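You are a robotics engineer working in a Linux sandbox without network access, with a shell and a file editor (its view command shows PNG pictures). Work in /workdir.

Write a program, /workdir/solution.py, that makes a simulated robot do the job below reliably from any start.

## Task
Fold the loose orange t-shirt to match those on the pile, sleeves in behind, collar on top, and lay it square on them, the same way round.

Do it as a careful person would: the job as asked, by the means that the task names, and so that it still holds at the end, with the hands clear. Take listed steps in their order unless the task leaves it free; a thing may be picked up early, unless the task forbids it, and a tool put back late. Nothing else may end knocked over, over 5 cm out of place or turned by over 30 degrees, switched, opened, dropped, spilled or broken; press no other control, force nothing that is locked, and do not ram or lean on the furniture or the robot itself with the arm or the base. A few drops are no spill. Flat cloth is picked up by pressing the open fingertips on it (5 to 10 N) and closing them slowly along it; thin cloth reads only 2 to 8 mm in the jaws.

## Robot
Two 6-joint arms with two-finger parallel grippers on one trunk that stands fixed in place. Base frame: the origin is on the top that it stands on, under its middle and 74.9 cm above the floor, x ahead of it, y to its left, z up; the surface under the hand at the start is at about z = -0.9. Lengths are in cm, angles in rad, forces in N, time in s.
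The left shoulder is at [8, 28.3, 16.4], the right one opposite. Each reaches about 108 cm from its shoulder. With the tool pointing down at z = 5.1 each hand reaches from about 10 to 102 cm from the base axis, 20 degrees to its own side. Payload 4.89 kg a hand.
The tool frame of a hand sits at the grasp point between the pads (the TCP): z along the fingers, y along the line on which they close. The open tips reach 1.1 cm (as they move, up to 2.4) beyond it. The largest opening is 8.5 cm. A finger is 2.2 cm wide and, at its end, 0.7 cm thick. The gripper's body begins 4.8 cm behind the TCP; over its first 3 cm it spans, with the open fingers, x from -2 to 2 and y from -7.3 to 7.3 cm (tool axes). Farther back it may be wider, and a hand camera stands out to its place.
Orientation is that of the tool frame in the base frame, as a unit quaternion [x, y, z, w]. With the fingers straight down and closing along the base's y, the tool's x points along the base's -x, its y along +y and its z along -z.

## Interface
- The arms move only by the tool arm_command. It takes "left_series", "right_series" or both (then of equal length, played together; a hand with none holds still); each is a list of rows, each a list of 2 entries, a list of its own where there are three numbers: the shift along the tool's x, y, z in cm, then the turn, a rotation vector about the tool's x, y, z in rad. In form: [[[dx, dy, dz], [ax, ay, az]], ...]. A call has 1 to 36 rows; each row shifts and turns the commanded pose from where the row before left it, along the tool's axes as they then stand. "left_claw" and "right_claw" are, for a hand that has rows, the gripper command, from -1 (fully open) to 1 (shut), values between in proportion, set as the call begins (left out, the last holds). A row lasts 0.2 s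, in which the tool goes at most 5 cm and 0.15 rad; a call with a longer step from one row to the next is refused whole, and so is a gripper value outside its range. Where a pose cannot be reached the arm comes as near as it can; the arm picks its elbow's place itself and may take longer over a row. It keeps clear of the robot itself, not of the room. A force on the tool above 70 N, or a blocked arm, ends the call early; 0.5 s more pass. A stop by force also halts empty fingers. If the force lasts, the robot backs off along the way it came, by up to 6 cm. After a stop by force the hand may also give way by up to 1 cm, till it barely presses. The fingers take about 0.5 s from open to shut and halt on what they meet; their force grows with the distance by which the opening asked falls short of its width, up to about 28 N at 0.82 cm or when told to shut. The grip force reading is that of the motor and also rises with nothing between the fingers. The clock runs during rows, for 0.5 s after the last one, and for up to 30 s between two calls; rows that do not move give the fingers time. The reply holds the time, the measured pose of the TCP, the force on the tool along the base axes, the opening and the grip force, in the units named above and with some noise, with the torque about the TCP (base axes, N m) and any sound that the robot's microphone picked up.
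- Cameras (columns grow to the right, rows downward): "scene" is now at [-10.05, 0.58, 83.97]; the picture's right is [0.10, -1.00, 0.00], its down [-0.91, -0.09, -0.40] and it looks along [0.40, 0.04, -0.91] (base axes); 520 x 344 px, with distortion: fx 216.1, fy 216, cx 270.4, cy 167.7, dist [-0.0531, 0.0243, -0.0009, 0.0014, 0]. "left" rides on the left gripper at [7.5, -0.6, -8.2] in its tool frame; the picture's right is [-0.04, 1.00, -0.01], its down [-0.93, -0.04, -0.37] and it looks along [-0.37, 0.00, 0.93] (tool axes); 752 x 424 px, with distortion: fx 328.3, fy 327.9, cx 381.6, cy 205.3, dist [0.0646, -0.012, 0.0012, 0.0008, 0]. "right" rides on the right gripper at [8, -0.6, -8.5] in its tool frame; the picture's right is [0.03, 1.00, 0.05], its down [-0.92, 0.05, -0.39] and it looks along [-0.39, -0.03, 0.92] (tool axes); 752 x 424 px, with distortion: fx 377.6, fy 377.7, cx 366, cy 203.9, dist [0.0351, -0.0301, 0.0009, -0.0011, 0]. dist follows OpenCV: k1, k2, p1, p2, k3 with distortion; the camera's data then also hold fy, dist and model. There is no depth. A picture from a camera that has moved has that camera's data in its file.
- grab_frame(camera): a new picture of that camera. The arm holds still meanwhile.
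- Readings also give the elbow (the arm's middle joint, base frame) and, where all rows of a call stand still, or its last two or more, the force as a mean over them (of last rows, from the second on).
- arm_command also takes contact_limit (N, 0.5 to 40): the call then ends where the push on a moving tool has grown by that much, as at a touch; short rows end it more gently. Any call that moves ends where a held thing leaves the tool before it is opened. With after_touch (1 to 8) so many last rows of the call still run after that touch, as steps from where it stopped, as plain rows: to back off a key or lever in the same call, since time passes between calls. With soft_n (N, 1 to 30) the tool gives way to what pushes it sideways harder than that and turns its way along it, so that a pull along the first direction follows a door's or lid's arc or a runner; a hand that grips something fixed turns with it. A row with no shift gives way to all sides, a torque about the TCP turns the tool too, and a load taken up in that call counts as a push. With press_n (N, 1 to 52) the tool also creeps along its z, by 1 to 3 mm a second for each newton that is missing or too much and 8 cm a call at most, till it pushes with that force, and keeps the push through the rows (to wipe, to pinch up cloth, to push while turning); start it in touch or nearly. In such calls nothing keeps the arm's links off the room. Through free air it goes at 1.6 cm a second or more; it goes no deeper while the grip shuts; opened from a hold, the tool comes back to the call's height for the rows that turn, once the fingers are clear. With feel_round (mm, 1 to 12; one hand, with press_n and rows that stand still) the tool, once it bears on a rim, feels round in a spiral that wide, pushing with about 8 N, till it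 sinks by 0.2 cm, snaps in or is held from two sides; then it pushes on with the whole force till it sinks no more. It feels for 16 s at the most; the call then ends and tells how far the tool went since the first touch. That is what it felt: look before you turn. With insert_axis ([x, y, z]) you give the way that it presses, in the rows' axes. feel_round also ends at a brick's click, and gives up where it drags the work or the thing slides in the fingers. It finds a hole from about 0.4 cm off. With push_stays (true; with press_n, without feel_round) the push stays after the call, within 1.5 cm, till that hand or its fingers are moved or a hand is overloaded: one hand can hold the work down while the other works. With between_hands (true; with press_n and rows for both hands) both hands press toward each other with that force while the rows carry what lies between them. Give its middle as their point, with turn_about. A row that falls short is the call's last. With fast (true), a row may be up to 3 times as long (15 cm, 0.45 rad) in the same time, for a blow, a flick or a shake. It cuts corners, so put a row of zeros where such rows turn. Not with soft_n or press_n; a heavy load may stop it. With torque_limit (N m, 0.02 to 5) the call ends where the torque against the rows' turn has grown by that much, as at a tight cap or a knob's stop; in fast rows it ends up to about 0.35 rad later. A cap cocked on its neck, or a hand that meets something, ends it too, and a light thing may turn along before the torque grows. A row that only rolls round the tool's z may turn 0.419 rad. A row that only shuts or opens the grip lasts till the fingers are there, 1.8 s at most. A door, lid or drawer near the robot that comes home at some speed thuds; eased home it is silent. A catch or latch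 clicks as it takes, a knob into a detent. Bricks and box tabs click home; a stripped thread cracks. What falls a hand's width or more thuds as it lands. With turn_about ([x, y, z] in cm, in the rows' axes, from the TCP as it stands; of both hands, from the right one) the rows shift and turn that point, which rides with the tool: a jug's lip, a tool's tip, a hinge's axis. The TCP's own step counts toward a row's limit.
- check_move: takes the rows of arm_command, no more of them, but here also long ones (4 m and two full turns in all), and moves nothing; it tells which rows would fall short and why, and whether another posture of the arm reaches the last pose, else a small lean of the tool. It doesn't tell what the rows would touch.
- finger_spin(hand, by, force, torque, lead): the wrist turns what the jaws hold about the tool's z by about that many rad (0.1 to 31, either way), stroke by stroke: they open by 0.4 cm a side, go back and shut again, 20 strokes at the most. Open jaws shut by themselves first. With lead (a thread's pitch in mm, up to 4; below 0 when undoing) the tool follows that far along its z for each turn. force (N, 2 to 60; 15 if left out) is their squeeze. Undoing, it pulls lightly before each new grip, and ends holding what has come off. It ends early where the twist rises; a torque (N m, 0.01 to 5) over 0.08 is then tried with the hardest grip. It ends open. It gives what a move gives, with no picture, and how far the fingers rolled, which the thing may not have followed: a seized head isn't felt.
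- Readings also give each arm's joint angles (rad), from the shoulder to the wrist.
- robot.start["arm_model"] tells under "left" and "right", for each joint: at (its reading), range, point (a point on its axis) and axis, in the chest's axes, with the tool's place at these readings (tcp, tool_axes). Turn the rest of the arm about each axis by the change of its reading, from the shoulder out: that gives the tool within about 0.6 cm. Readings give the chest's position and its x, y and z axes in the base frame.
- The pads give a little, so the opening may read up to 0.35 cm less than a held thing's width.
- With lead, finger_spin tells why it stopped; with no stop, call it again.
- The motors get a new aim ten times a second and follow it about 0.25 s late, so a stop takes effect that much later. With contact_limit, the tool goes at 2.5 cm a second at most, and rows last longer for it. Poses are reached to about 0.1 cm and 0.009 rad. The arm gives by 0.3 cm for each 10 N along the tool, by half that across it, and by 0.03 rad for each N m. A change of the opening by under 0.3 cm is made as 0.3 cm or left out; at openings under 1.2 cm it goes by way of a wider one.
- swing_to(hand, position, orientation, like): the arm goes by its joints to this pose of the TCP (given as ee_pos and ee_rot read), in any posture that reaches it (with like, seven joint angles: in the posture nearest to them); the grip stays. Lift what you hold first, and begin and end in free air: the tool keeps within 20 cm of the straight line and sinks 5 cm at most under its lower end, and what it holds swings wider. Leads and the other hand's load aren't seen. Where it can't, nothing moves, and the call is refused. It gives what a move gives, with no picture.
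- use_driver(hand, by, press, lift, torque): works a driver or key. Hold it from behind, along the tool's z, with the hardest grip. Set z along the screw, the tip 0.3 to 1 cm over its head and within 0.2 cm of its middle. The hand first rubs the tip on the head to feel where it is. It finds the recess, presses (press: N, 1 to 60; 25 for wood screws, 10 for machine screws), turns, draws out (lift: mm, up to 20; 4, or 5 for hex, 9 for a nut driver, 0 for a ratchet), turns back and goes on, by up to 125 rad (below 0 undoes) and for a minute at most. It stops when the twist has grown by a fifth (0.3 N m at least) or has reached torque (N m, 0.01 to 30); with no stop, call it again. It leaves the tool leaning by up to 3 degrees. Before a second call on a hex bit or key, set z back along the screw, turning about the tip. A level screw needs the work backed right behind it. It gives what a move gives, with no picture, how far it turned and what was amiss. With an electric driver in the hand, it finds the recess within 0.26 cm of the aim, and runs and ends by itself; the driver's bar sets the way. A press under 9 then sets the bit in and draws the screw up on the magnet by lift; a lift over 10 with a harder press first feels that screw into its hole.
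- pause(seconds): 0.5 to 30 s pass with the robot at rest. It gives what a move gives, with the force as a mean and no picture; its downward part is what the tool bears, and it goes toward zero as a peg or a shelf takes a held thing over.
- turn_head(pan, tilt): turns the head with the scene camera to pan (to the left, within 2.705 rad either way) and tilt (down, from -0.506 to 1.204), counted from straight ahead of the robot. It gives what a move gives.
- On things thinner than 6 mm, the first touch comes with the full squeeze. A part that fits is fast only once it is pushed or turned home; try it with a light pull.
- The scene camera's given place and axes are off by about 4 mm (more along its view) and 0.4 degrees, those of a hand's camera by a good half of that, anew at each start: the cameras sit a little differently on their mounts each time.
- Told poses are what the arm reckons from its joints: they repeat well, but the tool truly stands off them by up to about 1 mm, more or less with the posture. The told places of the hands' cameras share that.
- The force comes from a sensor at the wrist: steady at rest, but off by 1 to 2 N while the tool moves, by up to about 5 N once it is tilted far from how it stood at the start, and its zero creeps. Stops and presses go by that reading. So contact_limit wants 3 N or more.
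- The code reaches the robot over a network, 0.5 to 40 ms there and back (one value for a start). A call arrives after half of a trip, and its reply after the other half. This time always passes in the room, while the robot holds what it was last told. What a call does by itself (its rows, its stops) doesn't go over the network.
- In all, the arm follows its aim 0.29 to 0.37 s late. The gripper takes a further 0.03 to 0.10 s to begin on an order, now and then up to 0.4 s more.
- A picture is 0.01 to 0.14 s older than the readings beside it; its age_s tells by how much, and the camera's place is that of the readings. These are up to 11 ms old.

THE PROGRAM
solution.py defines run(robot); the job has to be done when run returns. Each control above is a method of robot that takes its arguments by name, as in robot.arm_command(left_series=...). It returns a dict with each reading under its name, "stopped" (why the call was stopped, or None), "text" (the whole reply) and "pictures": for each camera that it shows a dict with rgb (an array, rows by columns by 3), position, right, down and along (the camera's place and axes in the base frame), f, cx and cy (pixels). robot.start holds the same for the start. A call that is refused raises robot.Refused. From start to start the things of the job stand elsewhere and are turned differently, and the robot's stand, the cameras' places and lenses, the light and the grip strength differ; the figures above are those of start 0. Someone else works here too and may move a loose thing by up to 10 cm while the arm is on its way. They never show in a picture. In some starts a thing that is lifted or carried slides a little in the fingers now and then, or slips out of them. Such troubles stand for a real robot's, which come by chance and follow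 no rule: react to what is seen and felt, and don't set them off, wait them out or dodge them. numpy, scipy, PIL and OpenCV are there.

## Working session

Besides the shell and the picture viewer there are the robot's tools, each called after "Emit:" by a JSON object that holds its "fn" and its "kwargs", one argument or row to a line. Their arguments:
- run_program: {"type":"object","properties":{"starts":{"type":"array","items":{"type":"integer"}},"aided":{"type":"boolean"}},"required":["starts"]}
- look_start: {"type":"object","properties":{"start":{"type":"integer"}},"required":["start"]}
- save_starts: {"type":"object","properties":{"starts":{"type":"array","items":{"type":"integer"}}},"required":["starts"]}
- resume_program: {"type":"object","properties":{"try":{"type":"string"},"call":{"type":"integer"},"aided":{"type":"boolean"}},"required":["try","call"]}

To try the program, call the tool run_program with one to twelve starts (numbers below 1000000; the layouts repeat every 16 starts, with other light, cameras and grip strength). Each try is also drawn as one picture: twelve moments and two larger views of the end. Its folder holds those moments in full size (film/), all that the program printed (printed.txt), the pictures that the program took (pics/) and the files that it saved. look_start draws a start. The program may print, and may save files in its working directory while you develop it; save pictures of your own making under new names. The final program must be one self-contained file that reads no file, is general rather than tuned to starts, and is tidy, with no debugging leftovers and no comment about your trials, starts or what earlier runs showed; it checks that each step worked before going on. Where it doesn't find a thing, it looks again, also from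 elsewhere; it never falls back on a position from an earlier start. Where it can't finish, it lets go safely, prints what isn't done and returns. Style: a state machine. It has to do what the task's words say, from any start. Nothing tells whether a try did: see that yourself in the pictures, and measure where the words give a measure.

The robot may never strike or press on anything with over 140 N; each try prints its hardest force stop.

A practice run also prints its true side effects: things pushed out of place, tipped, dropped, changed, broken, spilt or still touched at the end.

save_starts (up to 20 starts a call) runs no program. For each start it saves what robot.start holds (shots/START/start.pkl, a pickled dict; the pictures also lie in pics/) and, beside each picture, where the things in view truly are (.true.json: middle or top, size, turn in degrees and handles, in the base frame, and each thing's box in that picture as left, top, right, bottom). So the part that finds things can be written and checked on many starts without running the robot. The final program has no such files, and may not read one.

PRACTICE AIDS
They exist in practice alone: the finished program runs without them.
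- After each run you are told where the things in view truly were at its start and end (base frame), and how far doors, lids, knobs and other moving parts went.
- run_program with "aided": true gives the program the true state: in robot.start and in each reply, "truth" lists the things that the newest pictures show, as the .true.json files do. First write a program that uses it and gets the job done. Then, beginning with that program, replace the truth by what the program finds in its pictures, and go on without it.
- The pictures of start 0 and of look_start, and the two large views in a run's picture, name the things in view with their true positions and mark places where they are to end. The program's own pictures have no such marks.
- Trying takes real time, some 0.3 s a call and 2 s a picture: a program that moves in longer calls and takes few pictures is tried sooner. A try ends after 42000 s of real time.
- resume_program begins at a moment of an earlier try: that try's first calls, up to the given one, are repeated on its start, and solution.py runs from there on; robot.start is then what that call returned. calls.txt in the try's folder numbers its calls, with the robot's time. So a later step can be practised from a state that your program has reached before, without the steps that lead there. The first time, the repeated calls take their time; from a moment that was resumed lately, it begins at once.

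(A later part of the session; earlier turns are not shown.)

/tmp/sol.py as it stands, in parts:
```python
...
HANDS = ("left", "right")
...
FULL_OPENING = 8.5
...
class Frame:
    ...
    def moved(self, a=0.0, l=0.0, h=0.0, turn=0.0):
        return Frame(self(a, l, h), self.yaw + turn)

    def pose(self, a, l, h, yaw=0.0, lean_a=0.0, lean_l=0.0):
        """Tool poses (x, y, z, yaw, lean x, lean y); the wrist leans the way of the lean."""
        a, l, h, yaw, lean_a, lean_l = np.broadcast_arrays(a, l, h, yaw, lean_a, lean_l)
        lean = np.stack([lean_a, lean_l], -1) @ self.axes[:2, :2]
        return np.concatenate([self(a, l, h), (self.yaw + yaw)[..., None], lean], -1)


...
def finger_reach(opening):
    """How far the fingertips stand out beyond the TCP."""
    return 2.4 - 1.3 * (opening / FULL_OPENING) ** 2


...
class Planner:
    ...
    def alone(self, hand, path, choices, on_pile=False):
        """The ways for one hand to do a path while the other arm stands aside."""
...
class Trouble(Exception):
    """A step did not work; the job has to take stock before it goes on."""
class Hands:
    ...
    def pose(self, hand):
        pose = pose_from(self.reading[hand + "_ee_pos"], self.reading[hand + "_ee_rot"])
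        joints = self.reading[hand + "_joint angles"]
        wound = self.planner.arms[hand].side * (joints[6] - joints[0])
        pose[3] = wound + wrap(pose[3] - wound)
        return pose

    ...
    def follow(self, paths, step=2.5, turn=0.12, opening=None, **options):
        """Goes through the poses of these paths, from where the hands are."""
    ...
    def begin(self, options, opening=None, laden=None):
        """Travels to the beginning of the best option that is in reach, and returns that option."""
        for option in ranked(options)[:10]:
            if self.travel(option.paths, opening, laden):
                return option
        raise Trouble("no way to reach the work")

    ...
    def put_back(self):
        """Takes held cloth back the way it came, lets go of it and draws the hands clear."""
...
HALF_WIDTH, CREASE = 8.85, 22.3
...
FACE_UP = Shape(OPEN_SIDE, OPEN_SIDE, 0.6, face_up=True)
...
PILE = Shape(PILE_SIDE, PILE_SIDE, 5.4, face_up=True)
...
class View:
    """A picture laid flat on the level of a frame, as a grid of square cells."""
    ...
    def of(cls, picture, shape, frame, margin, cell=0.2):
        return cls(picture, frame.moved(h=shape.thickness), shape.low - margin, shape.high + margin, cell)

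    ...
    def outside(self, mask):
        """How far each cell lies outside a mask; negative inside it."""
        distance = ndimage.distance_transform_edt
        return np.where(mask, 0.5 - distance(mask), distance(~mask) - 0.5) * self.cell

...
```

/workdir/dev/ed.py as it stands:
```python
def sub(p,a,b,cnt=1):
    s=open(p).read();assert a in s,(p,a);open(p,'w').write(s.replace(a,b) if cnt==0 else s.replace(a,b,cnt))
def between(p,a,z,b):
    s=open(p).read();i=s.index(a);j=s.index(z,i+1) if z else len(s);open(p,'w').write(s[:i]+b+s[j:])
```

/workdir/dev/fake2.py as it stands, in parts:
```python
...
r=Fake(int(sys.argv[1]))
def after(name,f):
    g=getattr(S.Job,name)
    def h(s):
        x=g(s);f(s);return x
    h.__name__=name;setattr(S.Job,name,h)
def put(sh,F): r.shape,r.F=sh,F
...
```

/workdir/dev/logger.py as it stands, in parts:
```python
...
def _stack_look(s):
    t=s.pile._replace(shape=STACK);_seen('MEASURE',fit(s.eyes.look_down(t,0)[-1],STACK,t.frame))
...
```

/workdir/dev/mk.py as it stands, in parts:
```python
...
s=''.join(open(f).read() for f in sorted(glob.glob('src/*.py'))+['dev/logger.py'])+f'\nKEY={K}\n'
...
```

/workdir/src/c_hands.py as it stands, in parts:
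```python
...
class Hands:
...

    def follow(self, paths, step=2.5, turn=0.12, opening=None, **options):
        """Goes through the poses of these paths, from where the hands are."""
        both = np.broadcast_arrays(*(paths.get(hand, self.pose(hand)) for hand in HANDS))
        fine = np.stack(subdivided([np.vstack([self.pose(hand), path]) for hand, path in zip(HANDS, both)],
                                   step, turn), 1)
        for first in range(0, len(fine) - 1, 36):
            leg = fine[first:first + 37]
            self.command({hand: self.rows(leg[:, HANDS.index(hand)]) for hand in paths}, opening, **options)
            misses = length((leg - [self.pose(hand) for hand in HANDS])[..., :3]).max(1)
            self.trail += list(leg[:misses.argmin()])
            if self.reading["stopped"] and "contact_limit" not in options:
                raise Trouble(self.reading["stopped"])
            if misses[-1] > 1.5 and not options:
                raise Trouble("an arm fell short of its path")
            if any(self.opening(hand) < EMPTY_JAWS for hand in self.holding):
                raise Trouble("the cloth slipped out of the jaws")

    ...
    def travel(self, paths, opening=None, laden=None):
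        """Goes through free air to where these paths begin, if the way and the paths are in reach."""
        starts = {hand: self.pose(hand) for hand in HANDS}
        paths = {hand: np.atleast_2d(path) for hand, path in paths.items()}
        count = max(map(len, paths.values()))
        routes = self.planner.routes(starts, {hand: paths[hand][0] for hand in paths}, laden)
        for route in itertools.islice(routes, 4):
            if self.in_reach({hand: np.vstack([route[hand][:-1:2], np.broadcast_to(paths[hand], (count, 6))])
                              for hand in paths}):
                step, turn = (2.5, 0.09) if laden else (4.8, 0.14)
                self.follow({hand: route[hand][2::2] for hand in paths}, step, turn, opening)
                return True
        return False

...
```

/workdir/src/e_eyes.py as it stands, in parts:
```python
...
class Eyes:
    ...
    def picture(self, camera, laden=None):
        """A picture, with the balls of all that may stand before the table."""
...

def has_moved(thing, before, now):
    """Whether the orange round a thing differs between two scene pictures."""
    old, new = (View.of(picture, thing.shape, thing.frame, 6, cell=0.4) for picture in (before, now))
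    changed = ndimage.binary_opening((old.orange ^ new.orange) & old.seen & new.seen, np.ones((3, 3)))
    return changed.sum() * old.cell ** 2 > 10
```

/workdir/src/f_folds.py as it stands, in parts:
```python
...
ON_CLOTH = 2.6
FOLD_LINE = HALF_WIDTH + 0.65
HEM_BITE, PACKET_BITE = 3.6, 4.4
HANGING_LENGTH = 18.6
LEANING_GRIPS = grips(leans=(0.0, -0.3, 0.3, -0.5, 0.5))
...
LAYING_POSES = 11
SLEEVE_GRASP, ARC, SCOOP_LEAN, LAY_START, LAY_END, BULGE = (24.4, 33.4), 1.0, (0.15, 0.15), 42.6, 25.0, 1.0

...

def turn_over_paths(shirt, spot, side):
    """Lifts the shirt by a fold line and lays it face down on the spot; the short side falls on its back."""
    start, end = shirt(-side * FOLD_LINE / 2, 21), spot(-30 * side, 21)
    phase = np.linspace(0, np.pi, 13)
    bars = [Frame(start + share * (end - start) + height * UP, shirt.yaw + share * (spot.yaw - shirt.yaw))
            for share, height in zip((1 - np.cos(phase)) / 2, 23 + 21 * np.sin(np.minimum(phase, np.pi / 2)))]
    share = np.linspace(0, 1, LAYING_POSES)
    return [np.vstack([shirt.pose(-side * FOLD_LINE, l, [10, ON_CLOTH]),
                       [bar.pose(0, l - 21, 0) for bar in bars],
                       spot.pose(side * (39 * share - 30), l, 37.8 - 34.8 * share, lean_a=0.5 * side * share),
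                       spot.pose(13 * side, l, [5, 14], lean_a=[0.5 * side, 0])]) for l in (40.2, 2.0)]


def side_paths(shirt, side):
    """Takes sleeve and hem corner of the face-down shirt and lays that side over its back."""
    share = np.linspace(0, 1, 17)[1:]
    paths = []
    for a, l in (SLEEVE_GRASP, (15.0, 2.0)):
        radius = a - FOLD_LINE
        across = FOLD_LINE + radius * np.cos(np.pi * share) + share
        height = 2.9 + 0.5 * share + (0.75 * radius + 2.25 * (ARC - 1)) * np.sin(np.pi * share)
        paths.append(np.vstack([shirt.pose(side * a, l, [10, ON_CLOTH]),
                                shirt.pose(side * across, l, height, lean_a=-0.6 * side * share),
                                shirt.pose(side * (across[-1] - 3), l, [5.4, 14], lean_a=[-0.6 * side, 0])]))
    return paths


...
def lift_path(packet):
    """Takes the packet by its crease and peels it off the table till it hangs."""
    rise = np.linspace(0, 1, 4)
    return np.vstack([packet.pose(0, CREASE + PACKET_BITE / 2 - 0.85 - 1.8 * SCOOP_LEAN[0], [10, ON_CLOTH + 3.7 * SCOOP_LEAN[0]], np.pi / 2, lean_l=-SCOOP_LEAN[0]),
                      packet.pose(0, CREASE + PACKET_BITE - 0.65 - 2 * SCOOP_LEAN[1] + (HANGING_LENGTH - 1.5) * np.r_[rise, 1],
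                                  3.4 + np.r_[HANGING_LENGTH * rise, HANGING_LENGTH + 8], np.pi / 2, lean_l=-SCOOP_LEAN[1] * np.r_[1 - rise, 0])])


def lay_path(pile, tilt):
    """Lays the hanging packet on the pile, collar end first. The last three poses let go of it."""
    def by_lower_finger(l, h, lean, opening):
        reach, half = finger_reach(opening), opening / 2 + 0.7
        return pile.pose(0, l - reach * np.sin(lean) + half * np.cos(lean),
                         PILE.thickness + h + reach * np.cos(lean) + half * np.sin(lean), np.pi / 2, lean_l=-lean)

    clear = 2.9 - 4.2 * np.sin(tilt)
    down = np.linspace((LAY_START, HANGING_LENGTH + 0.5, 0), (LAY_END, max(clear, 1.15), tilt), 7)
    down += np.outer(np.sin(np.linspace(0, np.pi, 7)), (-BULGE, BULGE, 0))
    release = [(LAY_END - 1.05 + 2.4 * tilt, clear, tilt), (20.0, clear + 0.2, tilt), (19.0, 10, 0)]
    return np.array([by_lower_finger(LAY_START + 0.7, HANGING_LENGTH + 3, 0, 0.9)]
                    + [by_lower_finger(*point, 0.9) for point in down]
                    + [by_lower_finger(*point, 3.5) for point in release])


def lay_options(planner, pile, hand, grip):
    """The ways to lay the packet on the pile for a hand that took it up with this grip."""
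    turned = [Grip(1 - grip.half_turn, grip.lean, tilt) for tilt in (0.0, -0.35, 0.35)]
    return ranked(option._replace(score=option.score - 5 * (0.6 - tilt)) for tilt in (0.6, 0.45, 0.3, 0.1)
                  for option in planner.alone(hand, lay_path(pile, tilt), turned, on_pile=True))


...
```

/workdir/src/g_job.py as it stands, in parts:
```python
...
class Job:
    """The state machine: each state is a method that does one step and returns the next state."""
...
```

```bash
cd /workdir && cat src/g_job.py; cat dev/mk.py dev/logger.py dev/v16.py dev/ed.py
```

```text
# ---------------------------------------------------------------- the job

class Job:
    """The state machine: each state is a method that does one step and returns the next state."""

    MAX_TROUBLES = 8
    MAX_STATES = 45

    def __init__(self, robot):
        self.robot, self.planner = robot, Planner(robot.start)
        self.hands = Hands(robot, self.planner)
        self.eyes = Eyes(self.hands)
        self.table = 0.0
        self.shirt = self.pile = self.overview = self.carrier = None
        self.left_to_do = "fold the shirt and lay it on the pile"

    def run(self):
        state, troubles = self.survey, 0
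        for count in itertools.count():
            try:
                state = state()
            except (Trouble, self.robot.Refused) as trouble:
                print(f"{state.__name__}: {trouble}")
                troubles += 1
                state = self.let_go if troubles <= self.MAX_TROUBLES + 2 else None
            spent = troubles >= self.MAX_TROUBLES or count >= self.MAX_STATES
            if state is None or (spent and state == self.survey):
                break
        print(f"Not done: {self.left_to_do}." if self.left_to_do else "The shirt lies folded on the pile.")

    # States

    def survey(self):
        """Finds pile and shirt, and chooses the step that the shirt's shape calls for."""
        pile = None
        for self.overview in self.eyes.overviews():
            if not pile or pile.agreement < LEAST_AGREEMENT:
                pile = find(self.overview, [PILE], self.table, self.pile)
            if pile.agreement >= LEAST_AGREEMENT:
                shirt = find(self.overview, STAGES, self.table, self.shirt, pile)
                if shirt.agreement >= LEAST_AGREEMENT:
                    break
        else:
            self.shirt = self.pile = None
            raise Trouble("the pile and a flat or folded shirt are not both to be seen")
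        self.pile = self.planner.pile = pile
        self.shirt = self.eyes.measure(shirt, level_known=shirt.shape is not FACE_UP)
        self.table = self.shirt.frame.origin[2]
        if len(caught_places(self.shirt, self.pile)):
            return self.pull_clear
        steps = {FACE_UP: self.turn_over, STRIP: self.fold_hem, PACKET: self.take_up}
        return steps.get(self.shirt.shape, self.fold_side)

    def pull_clear(self):
        options = self.planner.share(pull_clear_paths(self.shirt, self.pile), LEANING_GRIPS, on_pile=True)
        paths = self.reach_for(options, opening=6).paths
        puller, holder = sorted(paths, key=lambda hand: paths[hand][1, 2])
        self.hands.pinch([puller], least=0.15)
        self.hands.stay([holder], 8, press_n=15, push_stays=True)
        self.hands.follow({puller: paths[puller][2:-2]}, step=1.2)
        self.hands.stay([puller], 1, opening=5)
        self.hands.follow(part(paths, -2, None))
        return self.survey

    def turn_over(self):
        view = table_view(self.overview, self.table)
        free = free_table(view, self.shirt, self.pile, [arm.base for arm in self.planner.arms.values()])
        options = turn_over_options(self.planner, self.shirt.frame, self.pile.frame,
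                                    spots(view, free, self.shirt.frame))
        _, paths, result = self.reach_for(options, opening=6)
        self.hands.pinch(HANDS, least=0.15)
        self.hands.follow(part(paths, 2, -LAYING_POSES - 1), step=3)
        self.hands.stay(HANDS, 4)
        self.hands.follow(part(paths, -LAYING_POSES - 1, -2), step=2.6)
        self.release(paths, opening=2.5)
        self.shirt = result
        return self.survey

    def fold_side(self):
        options = [option for side in self.shirt.shape.open_sides
                   for option in self.planner.share(side_paths(self.shirt.frame, side), LEANING_GRIPS)]
        paths = self.reach_for(options, opening=4).paths
        self.hands.pinch(HANDS, least=0.08)
        self.hands.follow(part(paths, 2, -2), step=3)
        self.release(paths, opening=2.5)
        return self.survey

    def fold_hem(self):
        options = [option._replace(score=option.score + 5 * tilt) for tilt in (0.5, 0.25, 0.0) for option
                   in self.planner.share(hem_paths(self.shirt.frame, self.shirt.stretch[1], tilt), HEM_GRIPS)]
        paths = self.reach_for(options, opening=HEM_BITE + 1.7).paths
        self.hands.scoop({hand: path[2] for hand, path in paths.items()}, least=0.15)
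        self.hands.follow(part(paths, 3, -2), step=2.8)
        self.release(paths, opening=3)
        return self.survey

    def take_up(self):
        self.left_to_do = "lay the folded shirt on the pile"
        self.pile = self.planner.pile = self.eyes.measure(self.pile, level_known=False)
        options = lift_options(self.planner, self.shirt.frame, lay_scores(self.planner, self.pile.frame))
        _, paths, self.carrier = self.reach_for(options, opening=PACKET_BITE + 1.7)
        hand, _ = self.carrier
        self.hands.scoop({hand: paths[hand][2]}, least=0.3)
        self.hands.follow({hand: paths[hand][3:]}, step=2.1)
        return self.lay_down

    def lay_down(self):
        hand, grip = self.carrier
        path = self.hands.begin(lay_options(self.planner, self.pile.frame, hand, grip), laden=hand).paths[hand]
        self.hands.stay([hand], 3)
        if has_moved(self.pile, self.overview, self.eyes.picture("scene", laden=hand)):
            raise Trouble("the pile has been moved")
        self.hands.follow({hand: path[1:-3]}, step=2.1)
        self.hands.follow({hand: path[-3]}, opening=3.5)
        self.hands.follow({hand: path[-2:]}, step=1.4)
        return self.smooth

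    def smooth(self):
        pats = self.pile.frame.pose(0, [25.7, 30.7, 36.7, 40.7], STACK.thickness + 1.6)
        _, paths, hand = self.hands.begin([option for hand in HANDS for option in self.planner.alone(
            hand, np.vstack([pats[0] + RAISE, pats]), LEANING_GRIPS, on_pile=True)], 8.4)
        for pose in paths[hand][1:]:
            self.hands.follow({hand: pose + RAISE})
            self.hands.touch({hand: pose}, force=6)
            self.hands.follow({hand: pose + RAISE})
        return self.inspect

    def inspect(self):
        self.eyes.measure(self.pile._replace(shape=STACK), level_known=True)
        next(self.eyes.overviews())
        self.left_to_do = None

    def let_go(self):
        self.hands.put_back()
        return self.survey

    # Steps that the states share

    def reach_for(self, options, opening):
        """Sets the fingers on the shirt for the best option in reach, and makes sure that it still lies there."""
        option = self.hands.begin(options, opening)
        self.hands.touch({hand: path[1] for hand, path in option.paths.items() if path.ndim == 2})
        picture = self.eyes.picture("scene")
        if any(has_moved(thing, self.overview, picture) for thing in (self.shirt, self.pile)):
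            raise Trouble("the shirt or the pile has been moved")
        return option

    def release(self, paths, opening):
        self.hands.stay(paths, 1, opening)
        self.hands.follow(part(paths, -2, None), step=1.7)


RAISE = np.array([0, 0, 3.5, 0, 0, 0])


def part(paths, first, last):
    return {hand: path[first:last] for hand, path in paths.items()}


def run(robot):
    Job(robot).run()
"""mk.py [variant file]: development build"""
import sys,glob,pickle
K={}
for f in glob.glob('shots/*/start.pkl'):
    d=pickle.load(open(f,'rb'));K[d['pictures']['scene']['f'],d['pictures']['scene']['cx']]=int(f.split('/')[1])
s=''.join(open(f).read() for f in sorted(glob.glob('src/*.py'))+['dev/logger.py'])+f'\nKEY={K}\n'
for f in sys.argv[1:]: s+=open(f).read()
open('solution.py','w').write(s)


# ---- development logging
import time as _time, pickle as _pickle, traceback as _tb
_T0=_time.time();_REC=[]
def _log(*a):
    with open('log.txt','a') as f: print('[%4.0f]'%(_time.time()-_T0),*a,file=f)
def _rec(**k): _REC.append(k);_pickle.dump(_REC,open('rec.pkl','wb'))
def _name(s): return [k for k,v in {**globals(),'HALF-':HALF[-1],'HALF+':HALF[1]}.items() if v is s][0]
class _Proxy:
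    def __init__(s,r): s.r=r;s.start=r.start;s.Refused=r.Refused;s.n=0
    def __getattr__(s,name):
        def call(**k):
            s.n+=1;r=getattr(s.r,name)(**k)
            if name=='arm_command':
                _log(s.n,'t=%.0f'%r['t'],{a:(len(b) if 'series' in a else round(b,2)) for a,b in k.items()},(r['stopped'] or '')[:70],*['| %s %s F%s w%s'%(h[0],r[h+'_ee_pos'],r[h+'_force'],r[h+'_gripper_width']) for h in HANDS if h+'_series' in k], r['text'].split('head pan')[1].split('\n',1)[-1][:200].replace('\n',' '))
            if name=='check_move' and 'would fall short' in r['text']: _log(s.n,'CHECK',r['text'][:400].replace('\n',' '))
            if name=='grab_frame':
                _log(s.n,'pic',k['camera']);_rec(kind='pic',n=s.n,cam=k['camera'],truth=r.get('truth'))
            return r
        return call
def _wrap(cls,name,after):
    f=getattr(cls,name)
    @functools.wraps(f)
    def g(s,*a,**k):
        if after is None: _log('STATE',name)
        r=f(s,*a,**k)
        if after: after(s,r,*a)
        return r
    setattr(cls,name,g)
def _seen(tag,t):
    _log(tag,_name(t.shape),t.frame(*t.shape.middle).round(1),round(np.degrees(t.frame.yaw)),'agree %.2f'%t.agreement,np.round(t.stretch,1))
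    _rec(kind=tag,shape=_name(t.shape),o=t.frame.origin.copy(),yaw=t.frame.yaw,agree=t.agreement,stretch=t.stretch)
for _n in [n for n in vars(Job) if callable(getattr(Job,n)) and n not in('__init__','run')]: _wrap(Job,_n,None)
_wrap(Eyes,'measure',lambda s,r,*a:_seen('MEASURE',r))
_wrap(Hands,'begin',lambda s,r,*a:_log('BEGIN %.1f'%r.score,{h:np.atleast_2d(p)[[0,-1],3:].round(1).tolist() for h,p in r.paths.items() if p.ndim==2}))
for _n in ('pinch','scoop'): _wrap(Hands,_n,lambda s,r,hs,*a:_log('GRIP',[(s.opening(h),round(float(s.pose(h)[2]),2)) for h in hs]))
_find=find
def find(*a,**k):
    r=_find(*a,**k);_seen('FIND',r);return r
_look=Eyes.look_down
Eyes.look_down=lambda s,t,o:_look(s,t,[-8,0])
def _stack_look(s):
    t=s.pile._replace(shape=STACK);_seen('MEASURE',fit(s.eyes.look_down(t,0)[-1],STACK,t.frame))
def _variant(k): pass
def run(robot):
    p=robot.start.get('pictures',{}).get('scene');k=p and KEY.get((p['f'],p['cx']));_variant(k)
    try: Job(_Proxy(robot)).run()
    except Exception: _log('CRASH',_tb.format_exc());print('crash')
_smooth=Job.smooth
def smooth(s): _stack_look(s);return _smooth(s)
Job.smooth=smooth
def inspect(s): _stack_look(s);s.left_to_do=None
Job.inspect=inspect
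Job.MAX_TROUBLES=3
def _variant(k):
    V={0:'A',3:'A',9:'A',1:'B',4:'B',14:'B',2:'C',8:'C',12:'C',5:'D',6:'D',7:'D'}.get(k,'A');_log('VARIANT',V);g=globals()
    if V=='B': g.update(SCOOP_LEAN=(.15,.5),HANGING_LENGTH=18)
    if V=='C': g.update(SCOOP_LEAN=(.12,.3),HANGING_LENGTH=16.8,PACKET_BITE=6.7,LAY_END=26.8)
    if V=='D':
        g.update(SCOOP_LEAN=(.15,.35),HANGING_LENGTH=17.5,PACKET_BITE=5,LAY_END=25.3,LAY_START=42)
        st=[0];lp,yp,tu=lift_path,lay_path,Job.take_up
        def take_up(s): st[0]=s.shirt.stretch[1];return tu(s)
        Job.take_up=take_up
        g.update(lift_path=lambda F:lp(F.moved(l=65.8+st[0],turn=np.pi)),lay_path=lambda F,t:yp(F.moved(l=66.8,turn=np.pi),t))
def sub(p,a,b,cnt=1):
    s=open(p).read();assert a in s,(p,a);open(p,'w').write(s.replace(a,b) if cnt==0 else s.replace(a,b,cnt))
def between(p,a,z,b):
    s=open(p).read();i=s.index(a);j=s.index(z,i+1) if z else len(s);open(p,'w').write(s[:i]+b+s[j:])
```

```bash
cd /workdir && ls runs | tail -40; cat dev/final.py dev/util.py dev/grips.sh dev/fake2.py; cat dev/hang.py dev/sym.py
```

```text
014_start3
014_start4
014_start6
014_start7
015_start0
015_start1
015_start10
015_start11
015_start13
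015_start15
015_start2
015_start3
015_start4
015_start6
015_start7
015_start8
016_start0
016_start1
016_start12
016_start14
016_start2
016_start3
016_start4
016_start5
016_start6
016_start7
016_start8
016_start9
018_start115
018_start19
018_start3
018_start35
018_start51
018_start67
018_start83
018_start99
019_start19
019_start3
019_start35
019_start51
"""final.py RUN [starts]: last look at the stack, with the pile outline and a height map"""
import sys;sys.path.insert(0,'dev')
from stages import *
half=[(7.6,23.4),(8.3,24.5),(8.85,34),(8.85,42.8),(6.6,43.8),(5.3,44.9),(2.7,43.8),(0,43.5)]
O=np.vstack([half,np.multiply(half,(-1,1))[::-1]]);rows=[];s=10
which=int(os.environ.get('W',-1))
for st in S:
    P=[x for x in stages(f'runs/{run}_start{st}') if x[0]['shape'] in('PILE','STACK')]
    if len(P)<2: continue
    Q=P[0][0];r,fs,T=P[which];ps=[load(f) for f in fs];z=Q['o'][2]+5.4
    h,c,im=hmap(ps,Q['o'],Q['yaw'],np.arange(z-1.5,z+5,.15),(-13,13),(20,48),s=s)
    im=local(ps[1],Q['o'],Q['yaw'],z+1.3,(-13,13),(20,48),s,g=False);im=np.uint8(np.clip(im*(190/np.median(im[90:190,50:210,0])),0,255))
    H=hcol(h,z-1,z+4.5)
    for x in (im,H): cv2.polylines(x,[np.int32(np.c_[O[:,0]+13,48-O[:,1]]*s)],True,(255,255,255))
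    cv2.putText(im,str(st),(3,20),0,.7,(255,255,255),2);rows.append(np.hstack([im,H]))
    v=np.array([np.cos(Q['yaw']),np.sin(Q['yaw']),0]);A=np.array([[v[1],-v[0],0],v,[0,0,1]]);L=lambda p:((np.array(p)-Q['o'])@A.T-[0,0,5.4]).round(1).tolist()
    t=[t for t in T or [] if t['name']=='orange t-shirt']
    if t: t=t[0];print(st,'top %.1f'%(t['top_z']-z),'centre',L(t['centre']),'neck',L(t['neck']),'corners',[c[:2] for c in L(t['corners'])])
rows+=[rows[0]*0]*(-len(rows)%3)
cv2.imwrite('/tmp/f.png',np.vstack([np.hstack(rows[i:i+3]) for i in range(0,len(rows),3)])[...,::-1])
import numpy as np, cv2, json, pickle
from PIL import Image
def load(path):
    d=json.load(open(path[:-4]+'.json'))
    d={k:(np.array(v) if isinstance(v,list) else v) for k,v in d.items()}
    d['rgb']=np.array(Image.open(path).convert('RGB'));return d
def project(p,P):
    P=np.asarray(P,float)-p['position']
    z=P@p['along'];x=P@p['right']/z;y=P@p['down']/z
    k1,k2,p1,p2,k3=p['dist'];r=x*x+y*y;g=1+k1*r+k2*r*r+k3*r**3
    u=p['f']*(x*g+2*p1*x*y+p2*(r+2*x*x))+p['cx'];v=p['fy']*(y*g+p1*(r+2*y*y)+2*p2*x*y)+p['cy']
    bad=(z<1)|(r>2.6)
    return np.where(bad,-99,u),np.where(bad,-99,v)
def top(p,z,x0=-15,x1=85,y0=-65,y1=65,s=8):
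    X,Y=np.meshgrid(np.arange(x1,x0,-1/s),np.arange(y1,y0,-1/s),indexing='ij')
    u,v=project(p,np.stack([X,Y,X*0+z],-1))
    return cv2.remap(p['rgb'],u.astype('f4'),v.astype('f4'),cv2.INTER_CUBIC)
def grid(im,x0=-15,x1=85,y0=-65,y1=65,s=8,step=10):
    im=im.copy()
    for x in range(int(np.ceil(x0/step))*step,int(x1)+1,step):
        r=int((x1-x)*s);im[r:r+1,::4]=255;cv2.putText(im,str(x),(0,r),0,.4,(255,255,0))
    for y in range(int(np.ceil(y0/step))*step,int(y1)+1,step):
        c=int((y1-y)*s);im[::4,c:c+1]=255;cv2.putText(im,str(y),(c,10),0,.4,(255,255,0))
    return im
def local(p,o,yaw,z,a=(-30,30),l=(-5,50),s=14,step=5,g=True):
    v=np.array([np.cos(yaw),np.sin(yaw)]);u=np.array([v[1],-v[0]])
    L,A=np.meshgrid(np.arange(l[1],l[0],-1/s),np.arange(a[0],a[1],1/s),indexing='ij')
    P=np.stack([o[0]+A*u[0]+L*v[0],o[1]+A*u[1]+L*v[1],A*0+z],-1)
    U,V=project(p,P);im=cv2.remap(p['rgb'],U.astype('f4'),V.astype('f4'),cv2.INTER_CUBIC)
    if g:
      for x in range(int(np.ceil(l[0]/step))*step+step,int(l[1])+1,step):
        r=int((l[1]-x)*s);im[r:r+1,::5]=255;cv2.putText(im,str(x),(0,r),0,.4,(255,255,0))
      for y in range(int(np.ceil(a[0]/step))*step,int(a[1]),step):
        c=int((y-a[0])*s);im[::5,c:c+1]=255;cv2.putText(im,str(y),(c,10),0,.4,(255,255,0))
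    return im
def hmap(ps,o,yaw,zs,a=(-15,15),l=(-15,15),s=9,sig=.7):
    sc=[];ims=[]
    for z in zs:
        f=[]
        for p in ps:
            im=local(p,o,yaw,z,a,l,s,g=False);g=np.log(im.astype('f4').mean(2)+8)
            g=cv2.GaussianBlur(g,(0,0),.09*s)-cv2.GaussianBlur(g,(0,0),.45*s)
            f.append(g/np.sqrt(cv2.GaussianBlur(g*g,(0,0),.5*s)+1e-6))
        sc.append(cv2.GaussianBlur(f[0]*f[1],(0,0),sig*s));ims.append(im)
    sc=np.array(sc);k=sc.argmax(0)
    k=cv2.medianBlur(k.astype('u1'),9).astype(int)
    return np.asarray(zs)[k],np.take_along_axis(sc,k[None],0)[0],np.take_along_axis(np.array(ims),k[None,...,None],0)[0]
def hcol(h,lo,hi): return cv2.applyColorMap(np.clip((h-lo)/(hi-lo)*255,0,255).astype('u1'),cv2.COLORMAP_TURBO)[...,::-1].copy()
for d in $(ls -d runs/$1_start* | sort -t t -k3 -n); do echo "${d##*start} $(grep -E 'GRIP|VARIANT|MEASURE (STRIP|PACKET)' $d/log.txt | sed -E 's/^\[ *[0-9]*\] //; s/VARIANT //; s/GRIP //; s/, [0-9.]*\)/)/g; s/[()]//g; s/MEASURE (.).*agree/\1/' | head -9 | tr '\n' ' ')"; done
"""kinematic fake robot that renders the ideal shapes"""
import sys,pickle,json,os,numpy as np,cv2
sys.path.insert(0,'/workdir');sys.path.insert(0,'/workdir/dev')
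os.makedirs('/tmp/fake',exist_ok=True);os.chdir('/tmp/fake');os.system('rm -f log.txt')
import solution as S
from scipy.spatial.transform import Rotation as Rot
class Fake:
    class Refused(Exception): pass
    def __init__(s,k):
        s.start=pickle.load(open(f'/workdir/shots/{k}/start.pkl','rb'));s.s=dict(s.start,stopped=None,text='head pan\n')
        s.scene,a,b=pickle.load(open('/tmp/R.pkl','rb'))[k];s.shape,s.F,s.Q=S.FACE_UP,S.Frame(*a),S.Frame(*b);s.P=S.Planner(s.start)
        s.w={h:0. for h in S.HANDS}
    def check_move(s,**k): return dict(text='ok')
    def turn_head(s,**k): return dict(s.s)
    def arm_command(s,**k):
        for h in S.HANDS:
            if h+'_series' not in k: continue
            assert 0<len(k[h+'_series'])<=36
            p=np.array(s.s[h+'_ee_pos']);R=Rot.from_quat(s.s[h+'_ee_rot'])
            for d,a in k[h+'_series']:
                assert np.linalg.norm(d)<=5.001 and np.linalg.norm(a)<=.15,(d,a)
                p=p+R.apply(d);R=R*Rot.from_rotvec(a);s.w[h]+=S.wrap(S.pose_from(p,R.as_quat())[3]-s.w[h])
            s.s[h+'_ee_pos']=p.round(2).tolist();s.s[h+'_ee_rot']=R.as_quat().tolist();s.s[h+'_joint angles']=[0]*6+[s.w[h]*s.P.arms[h].side]
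            if h+'_claw' in k: assert -1<=k[h+'_claw']<=1;s.s[h+'_gripper_width']=max(.9,(1-k[h+'_claw'])*4.25)
            n=len(k[h+'_series']);s.s[h+'_force']=[0,0,k.get('press_n',0)]
        s.s['t']+=n*.2+.5
        return dict(s.s)
    def grab_frame(s,camera):
        p=dict(s.scene if camera=='scene' else s.start['pictures'][camera])
        if camera!='scene':
            R=Rot.from_quat(s.s[camera+'_ee_rot'])*Rot.from_quat(s.start[camera+'_ee_rot']).inv()
            p['position']=s.s[camera+'_ee_pos']+R.apply(np.subtract(p['position'],s.start[camera+'_ee_pos']))
            for k in('right','down','along'): p[k]=R.apply(p[k])
        im=np.zeros_like(p['rgb']);im[:]=(110,130,150)
        for sh,F in ((S.PILE,s.Q),(s.shape,s.F)):
            if sh is s.shape is S.PILE and F is s.Q: continue
            for poly,c in [(sh.outline,(180,90,40))]+[(S.PRINT,(60,60,80))]*sh.face_up:
                cv2.fillPoly(im,[np.int32(np.stack(S.project(p,F(*poly.T,sh.thickness)),1)*16)],c,cv2.LINE_AA,4)
        p['rgb']=im;return dict(s.s,pictures={camera:p})
r=Fake(int(sys.argv[1]))
def after(name,f):
    g=getattr(S.Job,name)
    def h(s):
        x=g(s);f(s);return x
    h.__name__=name;setattr(S.Job,name,h)
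def put(sh,F): r.shape,r.F=sh,F
after('turn_over',lambda j:put(j.shirt.shape,j.shirt.frame));after('fold_side',lambda j:put(S.STRIP,r.F));after('fold_hem',lambda j:put(S.PACKET,r.F));after('lay_down',lambda j:put(S.PILE,r.Q.moved(h=2.2)));after('pull_clear',lambda j:put(S.FACE_UP,r.F.moved(a=-9,l=-4)))
S.run(r);print('t',r.s['t'])
import sys,re;sys.path.insert(0,'dev')
from stages import *
ims=[]
for st in S:
    d=f'runs/{run}_start{st}';R=pickle.load(open(d+'/rec.pkl','rb'));F=sorted(glob.glob(d+'/pics/*.png'))[3:];k=0;Q=None
    for r in R:
        if r['kind']=='MEASURE' and r['shape']=='PILE' and Q is None: Q=r
        if r['kind']!='pic': continue
        k+=1;t=[t for t in r['truth'] or [] if t['name']=='orange t-shirt']
        if t and t[0]['top_z']>20 and Q:
            t=t[0];v=np.array([np.cos(Q['yaw']),np.sin(Q['yaw']),0]);A=np.array([[v[1],-v[0],0],v,[0,0,1]]);L=lambda p:str(((np.array(p)-Q['o'])@A.T-[0,0,5.4]).round(1).tolist()).replace(' ','')
            print(st,'top %.1f'%(t['top_z']-Q['o'][2]-5.4),'neck',L(t['neck']),'hem,sleeves',L(t['own_corners']));break
import sys;sys.path.insert(0,'dev')
from stages import *
for st in S:
  for r,fs,T in stages(f'runs/{run}_start{st}'):
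    n=r['shape'];t=[t for t in T or [] if t['name']=='orange t-shirt']
    if n in('PILE','STACK') or not t: continue
    t=t[0];v=np.array([np.cos(r['yaw']),np.sin(r['yaw']),0]);A=np.array([[v[1],-v[0],0],v]);L=lambda p:str(((np.array(p)-r['o'])@A.T).round(1).tolist()).replace(' ','')
    im=local(load(fs[-1]),r['o'],r['yaw'],r['o'][2]+(2 if n=='PACKET' else .8),(-30,30),(0,50),10,g=False).astype(float);m=(im[...,1]<.74*im[...,0])&(im[...,2]<.62*im[...,0])&(im[...,0]>35)
    e=[]
    for l in ((25,33,40) if n=='PACKET' else (3,21,40)):
        x=np.where(m[500-l*10])[0]/10-30
        if n in('STRIP','PACKET'): x=x[abs(x)<13]
        e.append('%.1f..%.1f'%(x.min(),x.max()) if len(x) else '-')
    if n in os.environ.get('N','HALF+ HALF- STRIP PACKET').split(): print(st,n,'neck',L(t['neck']),L(t['own_corners']),*e)
```

```bash
cd /workdir && W=1 python dev/final.py 016 2 8 12; cp /tmp/f.png /tmp/f1.png; python dev/final.py 016 2 8 12 0
```

```text
2 top 5.3 centre [-0.5, 31.1, 2.1] neck [-1.2, 42.1, 1.4] corners [[-7.5, 41.6], [-8.2, 22.2], [8.6, 22.5], [6.5, 42.6]]
8 top 4.6 centre [0.2, 31.6, 2.3] neck [1.2, 42.3, 1.3] corners [[-6.5, 42.4], [-8.4, 23.0], [8.6, 22.1], [9.2, 41.9]]
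12 top 4.8 centre [-0.1, 30.7, 1.7] neck [-0.2, 41.6, 0.7] corners [[7.9, 41.5], [-6.9, 42.5], [-8.6, 22.6], [8.2, 21.0]]
2 top 5.3 centre [-0.5, 31.1, 2.1] neck [-1.2, 42.1, 1.4] corners [[-7.5, 41.6], [-8.2, 22.2], [8.6, 22.5], [6.5, 42.6]]
8 top 4.6 centre [0.2, 31.6, 2.3] neck [1.2, 42.3, 1.3] corners [[-6.5, 42.4], [-8.4, 23.0], [8.6, 22.1], [9.2, 41.9]]
12 top 4.8 centre [-0.1, 30.7, 1.7] neck [-0.2, 41.6, 0.7] corners [[7.9, 41.5], [-6.9, 42.5], [-8.6, 22.6], [8.2, 21.0]]
0 top 4.7 centre [-0.6, 32.8, 2.4] neck [-0.6, 43.1, 1.3] corners [[7.5, 43.0], [-7.5, 44.6], [-8.5, 23.7], [8.0, 24.2]]
```

View /tmp/f.png

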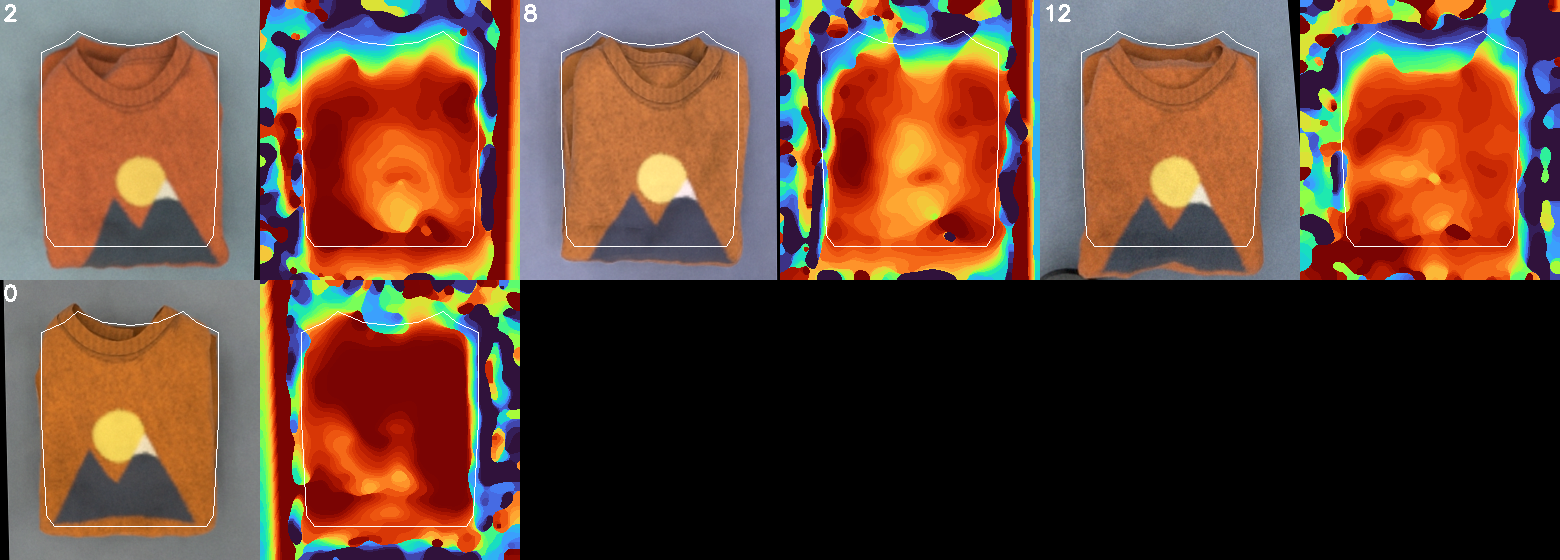

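```bash
cd /workdir && ls runs/016_start8 runs/016_start8/film; cat shots/0/pics/*scene.true.json | head -c 3500; ls runs/016_start8/*.png
```

```text
runs/016_start8:
calls.txt
film
film.png
log.txt
pics
printed.txt
rec.pkl
solution.py

runs/016_start8/film:
00_0s.png
01_29s.png
02_45s.png
03_69s.png
04_81s.png
05_98s.png
06_116s.png
07_138s.png
08_156s.png
09_184s.png
10_224s.png
11_255s.png
{"time_s": 0.0, "things": [{"name": "orange t-shirt", "centre": [33.4, 2.9, -0.7], "corners": [[59.4, -6.2, -0.8], [22.8, 28.5, -0.6], [5.4, -2.5, -0.8], [29.6, -25.3, -0.7]], "top_z": 0.1, "own_corners": [[5.4, -2.5, -0.8], [29.6, -25.3, -0.7], [59.4, -6.2, -0.8], [22.8, 28.5, -0.6]], "lies_open": 1.0, "neck": [47.3, 17.7, -0.8], "box": [213, 108, 340, 216]}, {"name": "folded orange t-shirt", "centre": [60.5, -28.2, 4.0], "corners": [[72.9, -24.5, 4.6], [56.3, -16.0, 4.7], [49.2, -35.2, 4.2], [61.6, -41.6, 4.1]], "top_z": 5.1, "box": [320, 83, 374, 126]}, {"name": "folded orange t-shirt", "centre": [60.0, -27.8, 2.0], "corners": [[72.3, -24.0, 2.7], [55.6, -15.7, 2.6], [48.8, -35.1, 2.3], [61.4, -41.2, 2.2]], "top_z": 3.0, "box": [318, 91, 362, 129]}, {"name": "folded orange t-shirt", "centre": [60.3, -28.6, 0.0], "corners": [[72.7, -25.3, 0.7], [60.0, -15.5, 0.6], [48.8, -35.3, 0.3], [61.1, -42.0, 0.3]], "top_z": 1.0, "box": [319, 109, 371, 131]}]}runs/016_start8/film.png
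```

```bash
cd /workdir && cp -r src /tmp/src_before_c7 && mkdir -p old && cp -r src old/src_016 && cat > /tmp/e1.py <<'EOF'
import sys;sys.path.insert(0,'dev')
from ed import *
f='src/f_folds.py'
between(f,'HEM_BITE, PACKET_BITE','LEANING_GRIPS','''HEM_BITE, PACKET_BITE = 3.6, 6.7
HANGING_LENGTH = 16.6
LAY_START, LAY_END = 43.8, 28.6
PAT_LEVEL = 0.5
''')
between(f,'SLEEVE_GRASP, ARC','def turn_over_paths','''

def reaches_into(shirt, pile):
    """Whether a part of the shirt lies within the pile's outline."""
    local = pile.frame.local(shirt.frame(*shirt.shape.edge.T))[:, :2]
    return ((local > PILE.low + 1) & (local < PILE.high - 1)).all(1).any()


''')
sub(f,'(SLEEVE_GRASP, (15.0, 2.0))','((24.0, 33.2), (15.0, 2.0))')
sub(f,'np.cos(np.pi * share) + share','np.cos(np.pi * share) + 1.5 * share')
sub(f,'(0.75 * radius + 2.25 * (ARC - 1))','0.75 * radius')
between(f,'    rise = np.linspace(0, 1, 4)','def lay_path','''    rise = np.r_[np.linspace(0, 1, 4), 1]
    along = CREASE + PACKET_BITE - 1.25 + (HANGING_LENGTH - 1.5) * rise
    height = 3.4 + HANGING_LENGTH * rise + [0, 0, 0, 0, 8]
    return np.vstack([packet.pose(0, CREASE + PACKET_BITE / 2 - 1.05, [10, ON_CLOTH + 0.45], np.pi / 2, lean_l=-0.12),
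                      packet.pose(0, along, height, np.pi / 2, lean_l=0.3 * (rise - 1))])


''')
sub(f,'def lay_options','''def pat_path(pile):
    """Pats the shirt flat with the tips of the open fingers: three poses for each pat."""
    places = [(a * (-1) ** row, l) for row, l in enumerate(np.linspace(25.2, 40.4, 5)) for a in (-2.3, 2.3)]
    heights = PILE.thickness + finger_reach(FULL_OPENING) + np.array([6, PAT_LEVEL, 6])
    return np.vstack([pile.pose(a, l, heights) for a, l in places])


def lay_options''')
f='src/e_eyes.py'
between(f,'def has_moved',None,'''def has_moved(thing, before, now):
    """Whether a newer scene picture shows orange round a thing where there was none."""
    old, new = (View.of(picture, thing.shape, thing.frame, 6, cell=0.4) for picture in (before, now))
    appeared = new.orange & new.seen & ~old.orange & (old.outside(old.seen) < -1.5)
    return ndimage.binary_opening(appeared, np.ones((3, 3))).sum() * old.cell ** 2 > 10
''')
f='src/g_job.py'
between(f,'        if len(caught_places','        steps = {FACE_UP','')
between(f,'    def pull_clear','    def turn_over','')
between(f,'    def smooth','    def inspect','''    def smooth(self):
        options = [option for hand in HANDS
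                   for option in self.planner.alone(hand, pat_path(self.pile.frame), LEANING_GRIPS, on_pile=True)]
        _, paths, hand = self.hands.begin(options, FULL_OPENING)
        for first in range(0, len(paths[hand]), 3):
            self.hands.follow({hand: paths[hand][first + 1]}, step=1, contact_limit=15)
            self.hands.follow({hand: paths[hand][first + 2:first + 4]})
        return self.inspect

''')
sub(f,'''        picture = self.eyes.picture("scene")
        if any(has_moved(thing, self.overview, picture) for thing in (self.shirt, self.pile)):
            raise Trouble("the shirt or the pile has been moved")
''','''        if has_moved(self.shirt, self.overview, self.eyes.picture("scene")):
            raise Trouble("the shirt has been moved")
''')
between(f,'RAISE = np','def part','')
sub(f,'''        self.hands.follow({hand: path[1:-3]}, step=2.1)
''','''        self.hands.follow({hand: path[1:-3]}, step=2.1)
        self.laid = True
''')
sub(f,'''        self.hands.put_back()
        return self.survey''','''        self.hands.put_back()
        return self.inspect if self.laid else self.survey''')
sub(f,'        self.table = 0.0\n','        self.table, self.laid = 0.0, False\n')
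sub('dev/fake2.py',";after('pull_clear',lambda j:put(S.FACE_UP,r.F.moved(a=-9,l=-4)))","")
EOF
python /tmp/e1.py && cat > dev/v20.py <<'EOF'
_smooth=Job.smooth
def smooth(s):
    g=globals()
    for lv in (2.0,1.0,0.0):
        _stack_look(s);g['PAT_LEVEL']=lv;r=_smooth(s)
    return r
Job.smooth=smooth
def inspect(s): _stack_look(s);s.left_to_do=None
Job.inspect=inspect
Job.MAX_TROUBLES=3
EOF
python dev/mk.py dev/v20.py && time python dev/fake2.py 11 && tail -5 /tmp/fake/log.txt | cut -c1-200
```

```text
crash
t 10.600000000000001
  File "/workdir/solution.py", line 825, in lay_path
    down += np.outer(np.sin(np.linspace(0, np.pi, 7)), (-BULGE, BULGE, 0))
                                                         ^^^^^
NameError: name 'BULGE' is not defined

real	0m2.955s
user	0m2.841s
sys	0m0.256s
```

```bash
cd /workdir && sed -i 's/(-BULGE, BULGE, 0)/(-1, 1, 0)/' src/f_folds.py && python dev/mk.py dev/v20.py && (for k in 11 13 15 10; do python dev/fake2.py $k | tr '\n' ' '; grep BEGIN /tmp/fake/log.txt | awk '{printf "%s ", $4}'; echo; done); cat dev/stages.py | head -30
```

```text
The shirt lies folded on the pile. t 296.29999999999967 -11.7 -0.3 -6.6 4.0 -2.3 6.2 -2.3 -2.6 -0.0 -0.0 -2.6 -0.7 -2.6 -0.7 -2.6 -0.8 -2.6 
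The shirt lies folded on the pile. t 313.6999999999997 -13.9 -1.4 -8.8 3.9 -3.2 5.5 -3.3 -4.5 4.0 4.0 -4.5 -0.2 -4.7 -0.3 -4.5 -0.2 -4.5 
crash t 185.50000000000017 -12.7 -7.7 -6.9 4.0 -2.7 4.3 -2.5 -2.6 3.5 3.5 -2.6 -1.4 -2.6 
The shirt lies folded on the pile. t 276.2999999999999 -12.4 0.1 -9.9 4.0 -3.2 4.2 -3.2 -3.7 4.0 4.0 -3.7 4.0 -3.7 4.0 -3.7 3.7 -3.7 
"""stages.py RUN [starts]: orthophotos of each measured stage"""
import sys,glob,os;sys.path.insert(0,'dev')
from util import *
run=sys.argv[1];S=sys.argv[2:] or sorted((d.split('start')[1] for d in glob.glob(f'runs/{run}_start*')),key=int)
def stages(d):
    R=pickle.load(open(d+'/rec.pkl','rb'));out=[];k=0
    F=sorted(glob.glob(d+'/pics/*.png'))[3:]
    for r in R:
        if r['kind']=='pic': k+=1;T=r['truth']
        if r['kind']=='MEASURE': out.append((r,F[k-2:k],T))
    return out
if __name__=='__main__':
  rows=[];s=6
  for st in S:
    d=f'runs/{run}_start{st}';ims=[];Q=None;small=[]
    for r,fs,T in stages(d):
        p=load(fs[-1]);n=r['shape']
        if n.startswith('HALF'): ims.append(local(p,r['o'],r['yaw'],r['o'][2]+.8,(-27,12) if n=='HALF-' else (-12,27),(-4,50),s))
        if n=='STRIP': ims.append(local(p,r['o'],r['yaw'],r['o'][2]+1,(-12,12),(-4,50),s))
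        if n=='PACKET': small.append(local(p,r['o'],r['yaw'],r['o'][2]+2,(-13,13),(20,47),s))
        if n=='PILE':
            if Q is None: Q=r
            else: small.append(local(p,Q['o'],Q['yaw'],Q['o'][2]+7.3,(-13,13),(20,47),s))
    small=(small[:1]+small[-1:]+[np.zeros((27*s,26*s,3),'u1')]*2)[:2]
    im=np.hstack(ims+[np.vstack(small)]);W=np.zeros((54*s,90*s,3),'u1');W[:,:min(im.shape[1],90*s)]=im[:,:90*s]
    cv2.putText(W,str(st),(20,300),0,.8,(255,255,255),2);rows.append(W)
  rows+=[rows[0]*0]*(-len(rows)%3)
  cv2.imwrite('/tmp/m.png',np.vstack([np.hstack(rows[i:i+3]) for i in range(0,len(rows),3)])[...,::-1])
```

```bash
cd /workdir && python dev/fake2.py 15; tail -22 /tmp/fake/log.txt | cut -c1-220
```

```text
crash
t 185.50000000000017
  File "/workdir/solution.py", line 1068, in g
    r=f(s,*a,**k)
  File "/workdir/solution.py", line 401, in begin
    if self.travel(option.paths, opening, laden):
       ~~~~~~~~~~~^^^^^^^^^^^^^^^^^^^^^^^^^^^^^^
  File "/workdir/solution.py", line 394, in travel
    self.follow({hand: route[hand][2::2] for hand in paths}, step, turn, opening)
    ~~~~~~~~~~~^^^^^^^^^^^^^^^^^^^^^^^^^^^^^^^^^^^^^^^^^^^^^^^^^^^^^^^^^^^^^^^^^^
  File "/workdir/solution.py", line 360, in follow
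    self.command({hand: self.rows(leg[:, HANDS.index(hand)]) for hand in paths}, opening, **options)
    ~~~~~~~~~~~~^^^^^^^^^^^^^^^^^^^^^^^^^^^^^^^^^^^^^^^^^^^^^^^^^^^^^^^^^^^^^^^^^^^^^^^^^^^^^^^^^^^^
  File "/workdir/solution.py", line 344, in command
    self.reading = self.robot.arm_command(**options)
                   ~~~~~~~~~~~~~~~~~~~~~~^^^^^^^^^^^
  File "/workdir/solution.py", line 1055, in call
    s.n+=1;r=getattr(s.r,name)(**k)
             ~~~~~~~~~~~~~~~~~^^^^^
  File "/workdir/dev/fake2.py", line 21, in arm_command
    assert np.linalg.norm(d)<=5.001 and np.linalg.norm(a)<=.15,(d,a)
           ^^^^^^^^^^^^^^^^^^^^^^^^^^^^^^^^^^^^^^^^^^^^^^^^^^^
AssertionError: ([1.55619200753236, 0.07764020657680515, 1.4315087274996265], [-0.005921281807731534, -0.04444766064539635, 0.1453481878649534])
```

```bash
cd /workdir && sed -i 's/turn=0.12, opening/turn=0.11, opening/; s/(4.8, 0.14)/(4.8, 0.11)/' src/c_hands.py && python dev/mk.py dev/v20.py && python dev/fake2.py 15
```

```text
The shirt lies folded on the pile.
t 286.9
```

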